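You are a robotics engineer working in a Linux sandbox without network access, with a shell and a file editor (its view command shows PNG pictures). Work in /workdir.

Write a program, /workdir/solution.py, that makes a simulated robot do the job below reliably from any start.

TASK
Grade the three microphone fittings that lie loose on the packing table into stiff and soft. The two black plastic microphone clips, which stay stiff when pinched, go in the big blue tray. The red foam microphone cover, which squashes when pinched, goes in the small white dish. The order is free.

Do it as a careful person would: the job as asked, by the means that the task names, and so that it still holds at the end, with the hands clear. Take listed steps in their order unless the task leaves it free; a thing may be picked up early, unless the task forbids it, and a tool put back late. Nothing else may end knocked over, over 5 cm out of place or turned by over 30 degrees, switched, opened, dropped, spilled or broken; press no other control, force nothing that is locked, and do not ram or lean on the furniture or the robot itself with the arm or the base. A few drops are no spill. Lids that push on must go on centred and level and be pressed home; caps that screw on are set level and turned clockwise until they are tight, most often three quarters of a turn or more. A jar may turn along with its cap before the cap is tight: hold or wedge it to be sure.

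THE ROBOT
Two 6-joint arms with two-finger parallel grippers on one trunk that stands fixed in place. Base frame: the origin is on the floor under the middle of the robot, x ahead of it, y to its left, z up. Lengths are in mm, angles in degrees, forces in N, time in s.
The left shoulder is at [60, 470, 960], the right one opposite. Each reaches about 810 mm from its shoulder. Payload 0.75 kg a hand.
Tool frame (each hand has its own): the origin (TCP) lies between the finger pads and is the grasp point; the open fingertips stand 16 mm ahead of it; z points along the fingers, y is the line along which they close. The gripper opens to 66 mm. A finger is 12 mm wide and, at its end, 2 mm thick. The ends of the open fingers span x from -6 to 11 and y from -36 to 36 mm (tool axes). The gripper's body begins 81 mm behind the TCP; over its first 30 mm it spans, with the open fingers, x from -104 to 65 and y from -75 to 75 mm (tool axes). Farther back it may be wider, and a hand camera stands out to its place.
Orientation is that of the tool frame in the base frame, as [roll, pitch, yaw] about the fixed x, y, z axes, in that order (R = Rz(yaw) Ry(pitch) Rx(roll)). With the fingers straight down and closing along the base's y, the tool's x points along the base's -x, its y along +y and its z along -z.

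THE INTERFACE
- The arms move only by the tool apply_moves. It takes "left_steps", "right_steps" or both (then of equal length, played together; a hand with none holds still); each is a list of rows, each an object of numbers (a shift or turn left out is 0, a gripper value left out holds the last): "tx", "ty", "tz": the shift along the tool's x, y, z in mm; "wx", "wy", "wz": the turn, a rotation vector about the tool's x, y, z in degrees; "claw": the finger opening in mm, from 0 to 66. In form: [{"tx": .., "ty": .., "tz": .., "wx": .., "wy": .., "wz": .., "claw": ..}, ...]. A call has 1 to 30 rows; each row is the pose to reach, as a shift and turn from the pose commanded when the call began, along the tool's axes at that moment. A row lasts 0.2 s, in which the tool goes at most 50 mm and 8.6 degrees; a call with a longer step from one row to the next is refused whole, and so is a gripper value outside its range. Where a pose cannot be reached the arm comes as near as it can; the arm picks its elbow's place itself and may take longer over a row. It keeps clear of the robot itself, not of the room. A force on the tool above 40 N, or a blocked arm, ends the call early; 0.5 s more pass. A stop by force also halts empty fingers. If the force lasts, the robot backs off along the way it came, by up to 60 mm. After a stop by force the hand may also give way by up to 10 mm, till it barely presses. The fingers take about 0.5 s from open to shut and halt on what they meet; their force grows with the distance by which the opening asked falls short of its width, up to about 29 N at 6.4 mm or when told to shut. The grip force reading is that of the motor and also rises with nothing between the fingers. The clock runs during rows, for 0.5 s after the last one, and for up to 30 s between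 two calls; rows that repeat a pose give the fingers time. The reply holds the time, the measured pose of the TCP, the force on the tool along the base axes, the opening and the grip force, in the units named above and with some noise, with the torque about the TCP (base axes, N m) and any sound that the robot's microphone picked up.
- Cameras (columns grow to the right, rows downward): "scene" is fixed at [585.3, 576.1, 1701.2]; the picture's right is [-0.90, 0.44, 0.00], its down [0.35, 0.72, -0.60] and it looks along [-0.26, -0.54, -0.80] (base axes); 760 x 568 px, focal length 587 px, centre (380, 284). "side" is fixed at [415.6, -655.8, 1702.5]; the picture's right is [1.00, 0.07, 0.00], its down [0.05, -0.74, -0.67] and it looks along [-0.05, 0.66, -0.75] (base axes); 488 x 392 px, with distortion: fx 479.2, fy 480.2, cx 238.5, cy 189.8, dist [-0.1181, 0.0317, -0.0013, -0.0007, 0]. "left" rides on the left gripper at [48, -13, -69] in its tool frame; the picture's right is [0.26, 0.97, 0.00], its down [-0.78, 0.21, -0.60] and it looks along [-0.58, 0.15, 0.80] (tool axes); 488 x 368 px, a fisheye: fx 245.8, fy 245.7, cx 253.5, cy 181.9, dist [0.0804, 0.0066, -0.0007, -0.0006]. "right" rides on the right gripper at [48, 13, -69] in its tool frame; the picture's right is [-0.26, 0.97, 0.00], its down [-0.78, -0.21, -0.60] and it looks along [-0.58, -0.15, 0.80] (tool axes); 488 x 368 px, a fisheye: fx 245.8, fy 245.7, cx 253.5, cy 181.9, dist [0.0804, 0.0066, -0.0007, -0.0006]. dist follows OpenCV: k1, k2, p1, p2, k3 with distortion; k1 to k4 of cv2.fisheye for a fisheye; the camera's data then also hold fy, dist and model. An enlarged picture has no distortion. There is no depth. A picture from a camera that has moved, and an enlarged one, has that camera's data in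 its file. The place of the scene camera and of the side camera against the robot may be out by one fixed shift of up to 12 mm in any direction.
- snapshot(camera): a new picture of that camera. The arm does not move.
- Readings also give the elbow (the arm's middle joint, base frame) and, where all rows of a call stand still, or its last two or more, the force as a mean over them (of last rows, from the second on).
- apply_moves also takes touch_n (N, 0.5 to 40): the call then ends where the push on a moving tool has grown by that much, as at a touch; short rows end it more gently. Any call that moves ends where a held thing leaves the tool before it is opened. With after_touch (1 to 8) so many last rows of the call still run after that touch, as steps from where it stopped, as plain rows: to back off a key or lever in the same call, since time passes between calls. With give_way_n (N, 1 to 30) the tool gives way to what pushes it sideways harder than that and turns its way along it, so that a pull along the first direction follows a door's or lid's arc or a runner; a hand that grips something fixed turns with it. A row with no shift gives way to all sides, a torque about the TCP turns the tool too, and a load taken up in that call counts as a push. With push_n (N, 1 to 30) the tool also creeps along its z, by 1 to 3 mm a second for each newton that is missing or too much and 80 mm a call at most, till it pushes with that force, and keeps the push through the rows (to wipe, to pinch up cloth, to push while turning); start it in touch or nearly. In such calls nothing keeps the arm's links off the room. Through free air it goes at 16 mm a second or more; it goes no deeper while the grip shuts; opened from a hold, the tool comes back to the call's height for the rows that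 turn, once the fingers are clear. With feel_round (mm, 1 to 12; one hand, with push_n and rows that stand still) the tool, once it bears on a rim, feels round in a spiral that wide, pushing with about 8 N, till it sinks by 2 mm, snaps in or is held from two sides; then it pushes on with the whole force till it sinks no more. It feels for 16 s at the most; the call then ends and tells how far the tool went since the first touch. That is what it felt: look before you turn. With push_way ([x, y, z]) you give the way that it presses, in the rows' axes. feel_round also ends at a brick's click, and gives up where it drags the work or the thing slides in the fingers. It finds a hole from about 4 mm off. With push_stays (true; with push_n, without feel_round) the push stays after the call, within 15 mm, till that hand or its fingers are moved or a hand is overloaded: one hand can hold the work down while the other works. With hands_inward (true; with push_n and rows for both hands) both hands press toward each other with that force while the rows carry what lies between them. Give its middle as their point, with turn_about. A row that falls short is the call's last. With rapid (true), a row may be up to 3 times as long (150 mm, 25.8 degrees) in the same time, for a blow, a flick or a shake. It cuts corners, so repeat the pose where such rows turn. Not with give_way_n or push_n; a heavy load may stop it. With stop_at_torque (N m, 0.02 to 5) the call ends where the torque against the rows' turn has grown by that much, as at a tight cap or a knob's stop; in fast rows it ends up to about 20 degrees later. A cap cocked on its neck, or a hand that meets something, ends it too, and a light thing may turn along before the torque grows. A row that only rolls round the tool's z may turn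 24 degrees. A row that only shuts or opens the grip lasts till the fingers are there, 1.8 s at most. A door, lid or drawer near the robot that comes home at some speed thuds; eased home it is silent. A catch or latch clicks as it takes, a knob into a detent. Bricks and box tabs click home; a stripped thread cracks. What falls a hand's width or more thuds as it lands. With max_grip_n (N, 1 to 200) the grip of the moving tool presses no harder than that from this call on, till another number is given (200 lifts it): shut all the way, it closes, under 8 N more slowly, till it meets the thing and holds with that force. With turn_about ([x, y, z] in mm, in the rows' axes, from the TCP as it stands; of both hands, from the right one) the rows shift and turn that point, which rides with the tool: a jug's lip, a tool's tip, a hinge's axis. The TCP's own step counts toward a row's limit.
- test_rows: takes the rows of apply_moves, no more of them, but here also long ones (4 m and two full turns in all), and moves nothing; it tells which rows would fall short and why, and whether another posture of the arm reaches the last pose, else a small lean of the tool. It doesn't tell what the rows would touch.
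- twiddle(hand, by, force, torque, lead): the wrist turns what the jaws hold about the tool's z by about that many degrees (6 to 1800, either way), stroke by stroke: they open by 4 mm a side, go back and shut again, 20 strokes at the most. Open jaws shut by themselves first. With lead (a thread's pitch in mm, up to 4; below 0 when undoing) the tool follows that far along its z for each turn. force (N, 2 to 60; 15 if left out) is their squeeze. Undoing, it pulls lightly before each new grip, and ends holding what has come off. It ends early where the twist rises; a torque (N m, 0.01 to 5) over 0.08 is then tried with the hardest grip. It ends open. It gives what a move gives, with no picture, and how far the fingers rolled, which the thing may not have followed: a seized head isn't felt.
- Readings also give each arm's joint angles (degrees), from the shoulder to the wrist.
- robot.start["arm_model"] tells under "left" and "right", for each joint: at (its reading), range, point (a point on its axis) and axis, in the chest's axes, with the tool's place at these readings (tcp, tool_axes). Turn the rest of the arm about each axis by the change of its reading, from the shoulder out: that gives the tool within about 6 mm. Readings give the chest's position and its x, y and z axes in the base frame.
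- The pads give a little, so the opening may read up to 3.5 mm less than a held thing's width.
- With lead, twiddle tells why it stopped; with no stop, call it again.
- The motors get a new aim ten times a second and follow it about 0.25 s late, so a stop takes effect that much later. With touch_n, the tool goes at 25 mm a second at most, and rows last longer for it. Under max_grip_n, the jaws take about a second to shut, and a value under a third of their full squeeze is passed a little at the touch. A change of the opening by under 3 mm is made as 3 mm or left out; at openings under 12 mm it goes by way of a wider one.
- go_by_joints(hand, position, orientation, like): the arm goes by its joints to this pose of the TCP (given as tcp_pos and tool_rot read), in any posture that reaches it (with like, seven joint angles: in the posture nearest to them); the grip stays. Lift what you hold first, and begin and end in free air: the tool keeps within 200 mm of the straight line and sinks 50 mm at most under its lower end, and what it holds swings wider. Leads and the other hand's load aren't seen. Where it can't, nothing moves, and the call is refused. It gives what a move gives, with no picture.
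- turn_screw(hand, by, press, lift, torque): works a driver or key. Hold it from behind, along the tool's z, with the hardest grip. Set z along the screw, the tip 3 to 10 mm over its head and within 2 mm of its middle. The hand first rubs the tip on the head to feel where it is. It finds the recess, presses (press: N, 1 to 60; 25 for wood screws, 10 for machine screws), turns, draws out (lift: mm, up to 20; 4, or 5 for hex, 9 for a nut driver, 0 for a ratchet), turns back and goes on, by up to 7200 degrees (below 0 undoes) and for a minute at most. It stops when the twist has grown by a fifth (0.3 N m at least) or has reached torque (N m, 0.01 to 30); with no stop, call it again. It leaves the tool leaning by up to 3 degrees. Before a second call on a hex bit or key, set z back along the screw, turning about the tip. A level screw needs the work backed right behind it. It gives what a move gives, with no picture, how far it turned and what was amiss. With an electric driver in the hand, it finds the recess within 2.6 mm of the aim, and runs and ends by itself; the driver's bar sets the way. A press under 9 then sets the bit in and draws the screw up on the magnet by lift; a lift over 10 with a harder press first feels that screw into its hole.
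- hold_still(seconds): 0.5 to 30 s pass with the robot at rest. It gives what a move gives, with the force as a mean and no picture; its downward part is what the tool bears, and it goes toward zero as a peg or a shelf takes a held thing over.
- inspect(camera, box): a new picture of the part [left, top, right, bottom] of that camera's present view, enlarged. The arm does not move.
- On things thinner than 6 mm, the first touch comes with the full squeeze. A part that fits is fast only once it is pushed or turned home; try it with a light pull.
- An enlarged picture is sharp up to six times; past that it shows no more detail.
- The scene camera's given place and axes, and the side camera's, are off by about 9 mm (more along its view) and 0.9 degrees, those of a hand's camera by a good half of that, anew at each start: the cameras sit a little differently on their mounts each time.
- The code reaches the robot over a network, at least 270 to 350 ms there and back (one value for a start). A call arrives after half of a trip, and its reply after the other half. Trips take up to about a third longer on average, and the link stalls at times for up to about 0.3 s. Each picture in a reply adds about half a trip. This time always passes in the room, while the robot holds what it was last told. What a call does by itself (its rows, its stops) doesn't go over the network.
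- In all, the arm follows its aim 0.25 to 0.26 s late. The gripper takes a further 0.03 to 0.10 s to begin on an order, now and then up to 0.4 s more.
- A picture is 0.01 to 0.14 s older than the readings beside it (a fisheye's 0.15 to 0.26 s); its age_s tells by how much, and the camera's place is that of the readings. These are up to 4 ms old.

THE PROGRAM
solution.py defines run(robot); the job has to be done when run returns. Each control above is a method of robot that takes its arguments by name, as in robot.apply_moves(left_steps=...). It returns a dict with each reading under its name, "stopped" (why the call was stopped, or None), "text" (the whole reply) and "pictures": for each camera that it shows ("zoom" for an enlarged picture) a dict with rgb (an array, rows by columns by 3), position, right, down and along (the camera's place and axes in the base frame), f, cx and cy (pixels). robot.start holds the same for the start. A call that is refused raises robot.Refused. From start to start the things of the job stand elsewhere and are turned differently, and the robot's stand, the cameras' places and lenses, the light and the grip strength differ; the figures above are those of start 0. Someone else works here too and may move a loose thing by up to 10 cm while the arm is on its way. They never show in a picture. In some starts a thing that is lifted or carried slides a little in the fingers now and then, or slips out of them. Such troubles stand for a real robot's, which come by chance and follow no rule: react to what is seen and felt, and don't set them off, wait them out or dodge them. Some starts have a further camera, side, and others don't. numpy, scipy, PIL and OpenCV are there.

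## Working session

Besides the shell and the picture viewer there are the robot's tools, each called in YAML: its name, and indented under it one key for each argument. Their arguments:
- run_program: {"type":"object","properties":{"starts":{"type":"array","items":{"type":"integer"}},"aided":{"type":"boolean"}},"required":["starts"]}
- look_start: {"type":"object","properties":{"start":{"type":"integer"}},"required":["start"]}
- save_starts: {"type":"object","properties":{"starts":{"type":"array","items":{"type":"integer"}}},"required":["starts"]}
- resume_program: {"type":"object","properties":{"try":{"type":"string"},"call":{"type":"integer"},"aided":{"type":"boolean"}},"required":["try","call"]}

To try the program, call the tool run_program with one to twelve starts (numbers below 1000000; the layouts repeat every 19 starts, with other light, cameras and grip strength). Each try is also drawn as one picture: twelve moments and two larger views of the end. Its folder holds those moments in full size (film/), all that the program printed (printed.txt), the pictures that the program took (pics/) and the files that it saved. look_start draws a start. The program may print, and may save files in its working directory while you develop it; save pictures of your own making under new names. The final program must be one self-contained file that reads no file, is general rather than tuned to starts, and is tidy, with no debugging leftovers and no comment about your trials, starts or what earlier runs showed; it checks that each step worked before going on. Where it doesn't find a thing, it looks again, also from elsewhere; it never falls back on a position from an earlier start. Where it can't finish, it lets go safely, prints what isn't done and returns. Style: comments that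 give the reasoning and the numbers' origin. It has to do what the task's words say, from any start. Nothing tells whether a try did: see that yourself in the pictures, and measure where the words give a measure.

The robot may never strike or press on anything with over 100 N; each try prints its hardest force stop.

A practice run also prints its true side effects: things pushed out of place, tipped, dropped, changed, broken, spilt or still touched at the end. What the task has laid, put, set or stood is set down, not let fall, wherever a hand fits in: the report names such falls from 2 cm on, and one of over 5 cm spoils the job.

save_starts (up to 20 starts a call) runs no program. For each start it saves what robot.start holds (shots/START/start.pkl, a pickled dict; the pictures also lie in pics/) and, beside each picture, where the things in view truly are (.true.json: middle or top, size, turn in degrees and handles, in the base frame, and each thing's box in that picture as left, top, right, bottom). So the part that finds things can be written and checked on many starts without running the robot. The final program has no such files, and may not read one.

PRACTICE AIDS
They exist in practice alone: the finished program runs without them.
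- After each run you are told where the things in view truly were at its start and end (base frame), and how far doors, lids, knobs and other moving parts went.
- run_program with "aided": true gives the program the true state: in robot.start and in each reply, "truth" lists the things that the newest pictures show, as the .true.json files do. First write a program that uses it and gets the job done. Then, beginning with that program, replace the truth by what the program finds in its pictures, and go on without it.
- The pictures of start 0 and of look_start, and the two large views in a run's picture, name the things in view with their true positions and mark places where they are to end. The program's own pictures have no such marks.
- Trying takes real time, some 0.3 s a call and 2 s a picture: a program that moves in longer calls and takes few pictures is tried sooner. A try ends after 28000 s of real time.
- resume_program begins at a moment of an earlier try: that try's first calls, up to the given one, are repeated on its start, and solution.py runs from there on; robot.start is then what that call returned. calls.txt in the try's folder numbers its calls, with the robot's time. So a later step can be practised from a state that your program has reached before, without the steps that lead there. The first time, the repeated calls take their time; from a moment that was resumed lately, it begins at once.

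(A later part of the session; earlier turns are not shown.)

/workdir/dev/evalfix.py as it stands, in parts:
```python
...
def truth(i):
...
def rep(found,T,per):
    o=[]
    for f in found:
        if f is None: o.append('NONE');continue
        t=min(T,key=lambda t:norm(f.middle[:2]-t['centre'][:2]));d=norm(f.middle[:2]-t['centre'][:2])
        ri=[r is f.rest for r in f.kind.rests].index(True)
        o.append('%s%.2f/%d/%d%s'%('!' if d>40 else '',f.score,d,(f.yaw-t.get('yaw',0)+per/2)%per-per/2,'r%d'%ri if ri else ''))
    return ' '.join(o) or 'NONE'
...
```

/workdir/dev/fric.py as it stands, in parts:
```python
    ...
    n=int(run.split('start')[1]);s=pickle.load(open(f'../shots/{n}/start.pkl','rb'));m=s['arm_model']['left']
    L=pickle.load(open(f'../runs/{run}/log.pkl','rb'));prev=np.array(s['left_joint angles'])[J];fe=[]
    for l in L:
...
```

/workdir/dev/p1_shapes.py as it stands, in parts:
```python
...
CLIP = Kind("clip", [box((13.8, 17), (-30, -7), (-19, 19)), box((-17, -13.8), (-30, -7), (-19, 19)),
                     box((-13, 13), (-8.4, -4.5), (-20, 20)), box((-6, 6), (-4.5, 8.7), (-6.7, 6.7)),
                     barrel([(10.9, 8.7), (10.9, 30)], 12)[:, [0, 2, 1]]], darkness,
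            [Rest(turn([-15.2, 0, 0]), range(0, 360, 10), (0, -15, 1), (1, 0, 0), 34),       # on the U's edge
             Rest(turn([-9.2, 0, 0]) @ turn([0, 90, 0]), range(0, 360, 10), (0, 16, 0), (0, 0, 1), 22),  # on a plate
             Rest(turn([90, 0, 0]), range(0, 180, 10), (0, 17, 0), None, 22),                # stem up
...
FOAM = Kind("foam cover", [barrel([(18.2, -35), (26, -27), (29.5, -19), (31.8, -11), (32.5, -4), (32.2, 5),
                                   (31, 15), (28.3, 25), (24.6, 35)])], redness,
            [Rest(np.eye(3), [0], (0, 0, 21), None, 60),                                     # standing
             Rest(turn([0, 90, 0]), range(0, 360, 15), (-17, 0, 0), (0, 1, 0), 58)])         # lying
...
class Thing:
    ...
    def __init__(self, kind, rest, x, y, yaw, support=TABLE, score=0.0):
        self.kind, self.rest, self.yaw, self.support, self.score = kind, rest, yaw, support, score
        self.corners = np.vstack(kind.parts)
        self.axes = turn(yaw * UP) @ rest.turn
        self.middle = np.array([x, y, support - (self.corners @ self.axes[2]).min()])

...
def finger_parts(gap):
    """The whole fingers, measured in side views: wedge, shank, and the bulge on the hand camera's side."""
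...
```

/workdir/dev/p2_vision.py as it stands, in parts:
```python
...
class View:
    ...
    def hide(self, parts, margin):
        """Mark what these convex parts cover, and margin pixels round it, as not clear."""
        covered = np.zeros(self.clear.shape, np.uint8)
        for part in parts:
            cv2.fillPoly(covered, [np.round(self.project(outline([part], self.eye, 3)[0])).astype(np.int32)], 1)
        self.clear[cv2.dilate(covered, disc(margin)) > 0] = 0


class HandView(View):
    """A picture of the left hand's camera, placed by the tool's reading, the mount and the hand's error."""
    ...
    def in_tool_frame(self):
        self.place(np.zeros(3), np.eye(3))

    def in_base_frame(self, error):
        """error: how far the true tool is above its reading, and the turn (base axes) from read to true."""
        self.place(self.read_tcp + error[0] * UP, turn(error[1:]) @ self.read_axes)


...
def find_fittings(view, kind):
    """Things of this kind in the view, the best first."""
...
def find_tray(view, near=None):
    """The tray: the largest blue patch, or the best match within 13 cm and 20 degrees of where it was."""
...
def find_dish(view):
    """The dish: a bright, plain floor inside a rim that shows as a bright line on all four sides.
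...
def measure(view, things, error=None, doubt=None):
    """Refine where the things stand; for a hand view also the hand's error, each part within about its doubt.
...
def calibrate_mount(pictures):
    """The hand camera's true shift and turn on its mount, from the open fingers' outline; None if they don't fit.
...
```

View /workdir/start0/pics/000_scene.png

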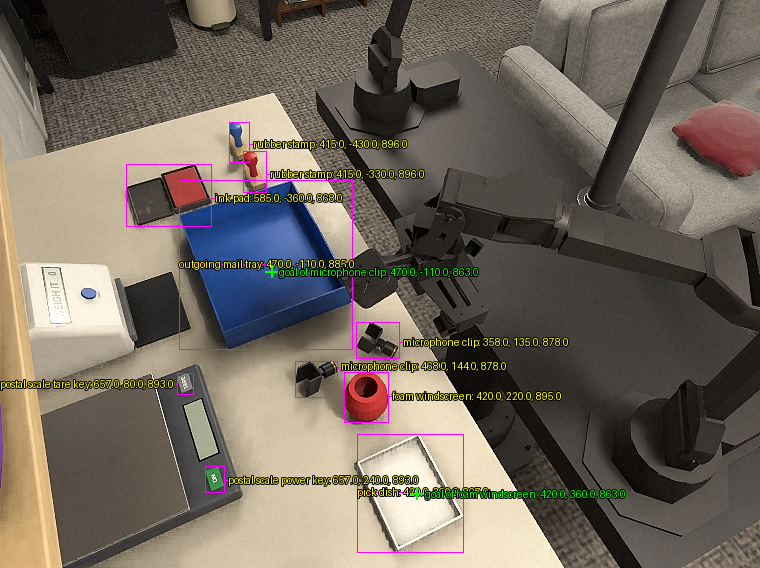

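```bash
cd /workdir/dev; cat > lay.py <<'E'
exec(open('evalfix.py').read().split("if __name__")[0])
for i in range(19):
    T=truth(i);s=pickle.load(open(f'../shots/{i}/start.pkl','rb'))
    print(i,'tray',[int(c) for c in T['tray'][0]['centre'][:2]],'dish',T['dish'][0]['centre'][:2],T['dish'][0].get('yaw'),'foam',[t['centre'][:2] for t in T['foam']],'clips',[(t['centre'][:2],t['yaw']) for t in T['clip']],np.round(s['left_tcp_pos']).astype(int),np.round(s['right_tcp_pos']).astype(int),'side' in s['pictures'])
print(s['arm_model']['left'])
print(s['text'][:1500])
E
python3 lay.py
```

```text
0 tray [470, -110] dish [420.0, 360.0] 90.0 foam [[420.0, 220.0]] clips [([358.0, 135.0], 39.0), ([468.0, 144.0], 103.0)] [ 341  242 1097] [ 301 -470 1158] True
1 tray [470, -60] dish [420.0, 410.0] 90.0 foam [[420.0, 270.0]] clips [([435.0, 179.0], -120.0), ([568.0, 240.0], -107.0)] [ 335  333 1139] [ 300 -471 1158] True
2 tray [470, -110] dish [420.0, 360.0] 90.0 foam [[420.0, 220.0]] clips [([363.0, 122.0], 163.0), ([515.0, 178.0], 119.0)] [ 295  196 1145] [ 288  -37 1094] True
3 tray [470, -110] dish [420.0, 360.0] 90.0 foam [[420.0, 220.0]] clips [([391.0, 131.0], -129.0), ([506.0, 188.0], 159.0), ([392.0, 131.0], -129.0), ([507.0, 187.0], 159.0)] [ 289  206 1118] [ 286  -47 1095] True
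4 tray [470, -160] dish [420.0, 310.0] 90.0 foam [[420.0, 170.0]] clips [([381.0, 61.0], -96.0), ([590.0, 138.0], 169.0)] [ 291  203 1142] [ 276  -88 1096] True
5 tray [470, -160] dish [420.0, 310.0] 90.0 foam [[420.0, 170.0]] clips [([465.0, 65.0], 80.0), ([547.0, 111.0], 113.0)] [ 340  244 1097] [ 277  -86 1095] True
6 tray [520, -110] dish [470.0, 360.0] 90.0 foam [[470.0, 220.0]] clips [([355.0, 101.0], 40.0), ([584.0, 157.0], -97.0)] [ 365  318 1097] [ 289  -24 1094] True
7 tray [520, -160] dish [470.0, 310.0] 90.0 foam [[470.0, 170.0]] clips [([446.0, 75.0], 110.0), ([595.0, 109.0], -38.0)] [ 295  196 1130] [ 281  -72 1119] True
8 tray [470, -110] dish [420.0, 360.0] 90.0 foam [[420.0, 220.0]] clips [([325.0, 88.0], -135.0), ([539.0, 244.0], -70.0)] [ 280  218 1128] [ 300 -470 1158] True
9 tray [470, -160] dish [420.0, 310.0] 90.0 foam [[420.0, 170.0]] clips [([315.0, -12.0], -34.0), ([567.0, 96.0], -44.0)] [ 342  242 1097] [ 278  -80 1116] True
10 tray [470, -160] dish [420.0, 310.0] 90.0 foam [[420.0, 170.0]] clips [([328.0, 127.0], -11.0), ([571.0, 115.0], 90.0)] [ 310  172 1097] [ 277  -85 1096] True
11 tray [520, -160] dish [470.0, 310.0] 90.0 foam [[470.0, 170.0]] clips [([442.0, 98.0], -73.0), ([574.0, 46.0], 3.0)] [ 312  169 1098] [ 273  -98 1130] True
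12 tray [470, -110] dish [420.0, 360.0] 90.0 foam [[420.0, 220.0]] clips [([414.0, 137.0], -95.0), ([505.0, 168.0], -49.0)] [ 293  199 1096] [ 287  -43 1095] True
13 tray [470, -160] dish [420.0, 310.0] 90.0 foam [[420.0, 170.0]] clips [([486.0, 74.0], -131.0), ([564.0, 174.0], -85.0)] [ 378  282 1097] [ 288  -39 1094] True
14 tray [470, -110] dish [420.0, 360.0] 90.0 foam [[420.0, 220.0]] clips [([312.0, 139.0], -62.0), ([483.0, 233.0], 171.0)] [ 328  259 1097] [ 284  -57 1096] True
15 tray [470, -160] dish [420.0, 310.0] 90.0 foam [[420.0, 170.0]] clips [([368.0, 43.0], 28.0), ([500.0, 41.0], -50.0)] [ 296  195 1132] [ 275  -92 1095] True
16 tray [470, -110] dish [420.0, 360.0] 90.0 foam [[420.0, 220.0]] clips [([445.0, 77.0], -62.0), ([536.0, 82.0], -108.0)] [ 294  199 1144] [ 287  -40 1095] True
17 tray [470, -110] dish [420.0, 360.0] 90.0 foam [[420.0, 220.0]] clips [([405.0, 120.0], 95.0), ([592.0, 154.0], 172.0)] [ 276  223 1156] [ 289  -23 1094] True
18 tray [470, -110] dish [420.0, 360.0] 90.0 foam [[420.0, 220.0]] clips [([380.0, 104.0], -134.0), ([576.0, 242.0], -45.0)] [ 313  278 1152] [ 288  -39 1095] True
{'at': [37.17, -5.13, 0.0, 78.07, 0.06, 107.67, 37.04], 'range': [[-175.0, 175.0], [-104.0, 70.0], [0.0, 0.0], [2.0, 178.0], [-175.0, 175.0], [-105.0, 126.0], [-175.0, 175.0]], 'point': [[60.0, 470.0, -48.0], [60.0, 470.0, 0.0], [60.0, 470.0, 0.0], [85.9, 450.4, 304.1], [238.2, 334.9, 362.8], [314.4, 277.1, 392.2], [313.5, 277.7, 287.4]], 'axis': [[0.0, 0.0, -1.0], [0.6042, 0.7968, 0.0], [0.0, 0.0, 0.0], [0.6042, 0.7968, 0.0], [-0.7618, 0.5776, -0.2934], [0.6044, 0.7967, -0.0009], [0.009, -0.0056, 0.9999]], 'slides': [False, False, False, False, False, False, False], 'tcp': [312.7, 278.2, 192.4], 'tool_axes': [[-1.0, 0.0018, 0.0082], [0.0018, 1.0, 0.0056],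 [-0.0082, 0.0056, -1.0]]}
time_s: 0.0
left_tcp_pos: [312.6, 278.2, 1152.4]
left_tool_rot: [179.7, -0.5, 179.9]
left_wrist_force: [-1.1, 1.3, 0.3]
left_moment: [-0.01, -0.06, 0.01]
left_finger_gap: 66.0
left_gripper_force: 0.0
left_joint angles: [37.2, -5.1, 0.0, 78.1, 0.1, 107.7, 37.0]
left_elbow: [86.1, 450.0, 1263.8]
right_tcp_pos: [287.6, -39.4, 1095.4]
right_tool_rot: [-179.3, -0.3, -179.9]
right_wrist_force: [0.8, 1.2, 1.1]
right_moment: [0.04, -0.03, 0.0]
right_finger_gap: 66.0
right_gripper_force: 0.1
right_joint angles: [62.2, 32.9, 0.0, 34.5, 0.0, 113.4, 62.0]
right_elbow: [158.9, -282.2, 1180.0]
chest position: [0.0, 0.2, 960.0]
chest axes: [[1.0, 0.0, 0.0], [0.0, 1.0, 0.0], [0.0, 0.0, 1.0]]
```

```bash
cd /workdir/dev; sed -i 's/        self.kind, self.rest, self.yaw, self.support, self.score = kind, rest, yaw, support, score/&\n        self.in_view = 1.0/' p1_shapes.py
cat > evalhand.py <<'E'
exec(open('evalfix.py').read().split("if __name__")[0])
for run in sys.argv[1:]:
    n=int(run.split('start')[1]);T=truth(n)
    L=pickle.load(open(f'../runs/{run}/log.pkl','rb'));S=[l for l in L if l[0]=='snap' and l[1] in('pose','first')]
    pics=[l[4]['pictures']['left'] for l in S]
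    t0=time.time();m=calibrate_mount(pics);print(run,'all',np.round(m,1),round(time.time()-t0,1))
    for k in range(0,8,2):
        x=calibrate_mount(pics[k:k+2]);print('  pair',k,None if x is None else np.round(x,1))
    for l in S:
        v=HandView(l[4]['pictures']['left']);v.mount=m;v.in_tool_frame();v.hide(finger_parts(66),3)
        v.in_base_frame(np.zeros(4));t0=time.time()
        dp=v.read_tcp-l[5]['left_tcp_pos']
        tr=find_tray(v);di=find_dish(v);fo=find_fittings(v,FOAM);cl=find_fittings(v,CLIP);t1=time.time()
        print(np.round(v.read_tcp).astype(int),np.round(dp,1),'T',rep([tr],T['tray'],180),'| D',rep([di],T['dish'],180),'| F',rep(fo,T['foam'],360),'| C',rep(cl,T['clip'],360),'%.1f'%(t1-t0))
        th=([tr] if tr else [])+fo+cl
        if th:
            th,e=measure(v,th,np.zeros(4),[6,3,3,0.1])
            print('      err',np.round(e,1),' '.join(t.kind.name[:4]+' %.2f '%t.in_view+rep([t],T[{'clip':'clip','foam':'foam','blue':'tray'}[t.kind.name[:4]]],180) for t in th),'%.1f'%(time.time()-t1))
E
python3 evalhand.py 003_start0 005_start11
```

```text
003_start0 all [ 1.   1.3 -6.1  0.3  0.2 -0.7] 0.1
  pair 0 [ 0.9  1.2 -6.1  0.2  0.2 -0.8]
  pair 2 [ 1.   1.3 -6.   0.2  0.2 -0.7]
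  pair 4 [ 1.   1.3 -6.4  0.1  0.2 -0.7]
  pair 6 [ 1.   1.4 -6.1  0.2  0.2 -0.7]
[ 419  230 1103] [1.6 0.5 0.5] T NONE | D 0.31/22/-5 | F 0.94/16/0 | C 0.55/19/-3r1 1.4
      err [ 1.9 -2.1  1.   0. ] foam 1.00 1.00/8/0 clip 0.94 0.60/11/2r1 0.2
[ 421  220 1005] [0.3 0.7 0.3] T NONE | D 0.26/11/-5 | F 0.93/11/0 | C NONE 1.4
      err [ 0.6 -2.4 -0.8  0. ] foam 1.00 1.00/8/-2 0.0
[421 219 986] [0.4 0.1 0. ] T NONE | D NONE | F 0.91/9/0 | C 0.59/14/147r1 1.6
      err [ 2.  -1.1 -1.6  0. ] foam 1.00 1.00/11/0 clip 1.00 0.22/13/-36r1 0.3
[421 220 984] [0.5 0.9 0.1] T NONE | D NONE | F 0.94/10/0 | C 0.70/13/-3 0.56/13/1 1.5
      err [ 1.3 -4.3 -1.8 -0. ] foam 1.00 1.00/6/0 clip 1.00 0.96/8/0 clip 0.86 0.80/6/-1 0.1
[421 220 984] [0.8 0.9 0.1] T !0.51/102/0 | D NONE | F 0.95/10/0 | C 0.59/16/1 1.7
      err [-0.1 -1.2 -0.7  0. ] blue 0.58 !0.63/67/1 foam 1.00 0.99/8/4 clip 0.92 0.64/11/0 0.2
[422 220 983] [1.1 0.6 0.1] T NONE | D NONE | F 0.93/10/0 | C 0.63/29/-93r2 0.52/15/1r1 1.5
      err [ 1.8 -4.4  0.5 -0. ] foam 1.00 1.00/3/0 clip 1.00 0.28/20/-85r2 clip 0.70 0.73/4/-3r1 0.3
[421 221 982] [0.6 0.8 0.2] T !0.45/85/85 | D NONE | F 0.95/10/0 | C 0.71/14/-3 1.6
      err [ 0.4 -0.1 -3.3 -0. ] blue 0.47 !0.89/61/86 foam 1.00 0.87/11/-2 clip 1.00 0.78/14/-1 0.2
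[421 220 981] [0.7 0.3 0.1] T NONE | D NONE | F 0.91/10/0 | C 0.54/13/-3 1.4
      err [ 1.4 -3.1 -1.9 -0. ] foam 1.00 1.00/8/1 clip 0.94 0.87/10/0 0.1
[401 153 982] [0.6 0.4 0.2] T NONE | D NONE | F 0.59/12/0 | C 0.63/13/-3 0.57/11/1 1.4
      err [ 3.5 -2.9 -0.4  0. ] foam 0.80 0.94/9/0 clip 1.00 0.93/11/0 clip 1.00 0.80/8/0 0.2
[ 401  152 1049] [0.4 0.8 0.3] T !0.30/87/-90 | D 0.26/18/-5 | F 0.86/15/0 | C 0.59/16/1r1 0.56/19/-3 1.5
      err [ 2.1 -2.4 -0.3  0. ] blue 0.53 !0.31/85/-88 foam 0.91 1.00/11/1 clip 1.00 0.73/10/2r1 clip 1.00 0.82/12/0 0.3
[352 101 985] [ 0.6  0.5 -0. ] T NONE | D NONE | F NONE | C 0.62/15/-3 0.56/13/1 1.4
      err [ 4.3 -3.2 -0.2  0. ] clip 1.00 0.79/14/0 clip 1.00 0.90/10/0 0.1
[478 120 981] [ 0.2  1.  -0.3] T !0.32/42/15 | D NONE | F NONE | C NONE 1.5
      err [ 1.2 -2.2 -1.6  0. ] blue 0.31 1.00/6/0 0.0
[537  80 980] [ 0.5  1.  -0.1] T !0.31/54/25 | D NONE | F NONE | C NONE 1.5
      err [ 0.9 -0.4 -0.7  0. ] blue 0.20 0.32/38/16 0.1
[483 -37 981] [ 0.2  1.2 -0.4] T 0.49/14/5 | D NONE | F NONE | C !0.59/263/177 1.8
      err [ 6.8 -2.4 -1.   0. ] blue 0.60 1.00/8/0 clip 0.81 !0.47/283/0 0.1
[422   2 985] [0.5 0.9 0.1] T 0.54/10/5 | D NONE | F NONE | C NONE 1.6
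      err [ 1.1 -3.8 -0.1  0. ] blue 0.61 0.98/9/1 0.0
[422 327 975] [0.3 0.8 0.2] T NONE | D 0.58/10/0 | F 0.83/5/120r1 | C NONE 1.4
      err [-1.2 -1.7 -1.5 -0. ] foam 0.86 0.63/7/-60r1 0.1
[ 419  329 1034] [-0.   0.6 -0. ] T NONE | D 0.47/13/0 | F 0.52/13/0 | C 0.65/22/-3 1.5
      err [-0.2 -3.9 -2.1 -0. ] foam 0.52 0.99/8/0 clip 1.00 0.82/10/1 0.1
005_start11 all [ 2.2 -2.2 -6.5 -0.  -0.  -0. ] 0.1
  pair 0 [ 2.2 -2.2 -6.5 -0.  -0.  -0. ]
  pair 2 [ 2.2 -2.2 -6.5 -0.  -0.1 -0. ]
  pair 4 [ 2.3 -2.2 -6.6 -0.  -0.1 -0. ]
  pair 6 [ 2.2 -2.2 -6.6 -0.  -0.1 -0. ]
[ 416  230 1100] [ 0.1 -0.8 -0.1] T NONE | D 0.62/12/5 | F 0.80/10/0 | C 0.77/14/3 1.3
      err [0.1 1.1 0.4 0. ] foam 0.87 1.00/6/0 clip 1.00 0.97/9/2 0.1
[ 421  220 1007] [ 0.  -0.9 -0.3] T NONE | D 0.36/12/5 | F 0.60/6/0 | C 0.52/13/3 1.3
      err [-1.5  0.7 -0.1 -0. ] foam 0.76 1.00/4/1 clip 1.00 0.91/9/2 0.1
[420 219 984] [ 0.4 -1.1  0.1] T NONE | D 0.30/10/0 | F 0.80/3/0 | C NONE 1.4
      err [-0.9  2.5 -1.  -0. ] foam 0.79 1.00/2/0 0.0
[420 220 982] [ 0.4 -0.3  0.3] T !0.37/45/5 | D 0.47/11/5 | F 0.87/8/0 | C 0.71/20/7 1.5
      err [-1.6  1.6 -0.3  0. ] blue 0.39 0.97/30/4 foam 1.00 1.00/2/0 clip 1.00 0.96/11/3 0.1
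[421 220 982] [ 1.  -0.7  0.4] T NONE | D NONE | F 0.60/6/0 | C 0.63/7/133r2 1.3
      err [-3.2  0.2  0.4  0. ] foam 0.81 1.00/4/-1 clip 1.00 0.35/5/-57r2 0.2
[421 219 982] [ 0.8 -0.9 -0.2] T NONE | D NONE | F 0.93/3/0 | C 0.61/13/3 1.1
      err [-2.4  0.2  0.2 -0. ] foam 1.00 0.99/4/1 clip 1.00 0.78/9/2 0.1
[420 220 982] [ 0.5 -0.2 -0.1] T !0.61/59/5 | D 0.40/14/5 | F 0.88/5/0 | C 0.68/19/7 0.51/14/3 1.4
      err [-0.3  2.4  0.   0. ] blue 0.61 0.98/22/3 foam 1.00 0.97/1/0 clip 1.00 0.98/10/3 clip 0.82 0.81/6/2 0.2
[421 219 982] [ 0.5 -0.7  0. ] T NONE | D 0.28/11/0 | F 0.81/2/0 | C NONE 1.3
      err [-1.2  2.6 -1.1 -0. ] foam 0.84 0.99/2/1 0.0
[400 151 983] [ 0.3 -0.8 -0.1] T NONE | D NONE | F 0.88/6/0 | C NONE 1.2
      err [-1.3  3.1 -1.4 -0. ] foam 1.00 1.00/1/0 0.0
[ 399  151 1053] [ 0.5 -0.7  0.1] T NONE | D NONE | F 0.93/8/0 | C 0.72/9/3 1.3
      err [ 1.5  1.3  0.4 -0. ] foam 1.00 1.00/5/1 clip 0.97 0.96/4/2 0.1
[350 100 987] [ 0.2 -0.8 -0. ] T NONE | D NONE | F 0.89/2/-150r1 | C 0.74/8/3 0.71/7/7 1.3
      err [ 4.  -2.   1.7  0. ] foam 1.00 0.82/5/30r1 clip 1.00 0.64/8/4 clip 1.00 0.77/8/6 0.2
[478 121 983] [ 0.5 -0.5 -0.3] T 0.37/28/5 | D NONE | F 0.61/8/0 | C 0.61/9/7 0.58/11/3 1.4
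      err [-1.4  2.4 -0.2  0. ] blue 0.46 0.51/18/3 foam 0.57 0.95/4/0 clip 1.00 0.97/3/3 clip 0.72 0.88/5/2 0.3
[540  82 981] [-0.  -0.6 -0.2] T 0.33/31/-70 | D NONE | F NONE | C 0.59/11/7 1.4
      err [-0.   3.1 -1.   0. ] blue 0.28 1.00/27/-87 clip 1.00 0.95/4/2 0.1
[481 -40 983] [ 0.3 -0.2 -0.6] T 0.54/8/0 | D NONE | F NONE | C 0.61/17/27r1 1.5
      err [ 1.1  3.  -0.3  0. ] blue 0.63 1.00/4/2 clip 1.00 0.33/9/22r1 0.3
[ 422    0 1003] [ 0.6 -0.2 -0. ] T 0.53/8/5 | D NONE | F NONE | C 0.53/11/7 1.4
      err [-1.1  2.5 -1.1  0. ] blue 0.60 1.00/6/2 clip 0.80 0.85/4/1 0.1
[422 328 971] [ 0.3 -0.5 -0.1] T NONE | D 0.38/5/5 | F NONE | C NONE 1.3
[ 420  329 1033] [-0.3 -1.1 -0.1] T NONE | D 0.60/9/5 | F !0.68/43/-150r1 | C 0.53/39/-3 1.4
      err [3.9 1.2 1.6 0. ] foam 1.00 0.51/37/28r1 clip 0.63 0.98/23/1 0.1
```

```bash
cd /workdir/dev; cat > showev.py <<'E'
exec(open('evalfix.py').read().split("if __name__")[0])
rows=[]
for run,ks in (('003_start0',(0,1,8,10)),('005_start11',(1,8,11,12)),('005_start2',(0,1,8,10)),('005_start5',(0,8,11,12))):
    n=int(run.split('start')[1]);T=truth(n)
    L=pickle.load(open(f'../runs/{run}/log.pkl','rb'));S=[l for l in L if l[0]=='snap' and l[1] in('pose','first')]
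    pics=[l[4]['pictures']['left'] for l in S];m=calibrate_mount(pics)
    rows.append(np.hstack([pics[k]['rgb'] for k in ks]))
cv2.imwrite('/tmp/a.png',np.vstack(rows)[:,:,::-1])
E
python3 showev.py
```

```text
(no output)
```

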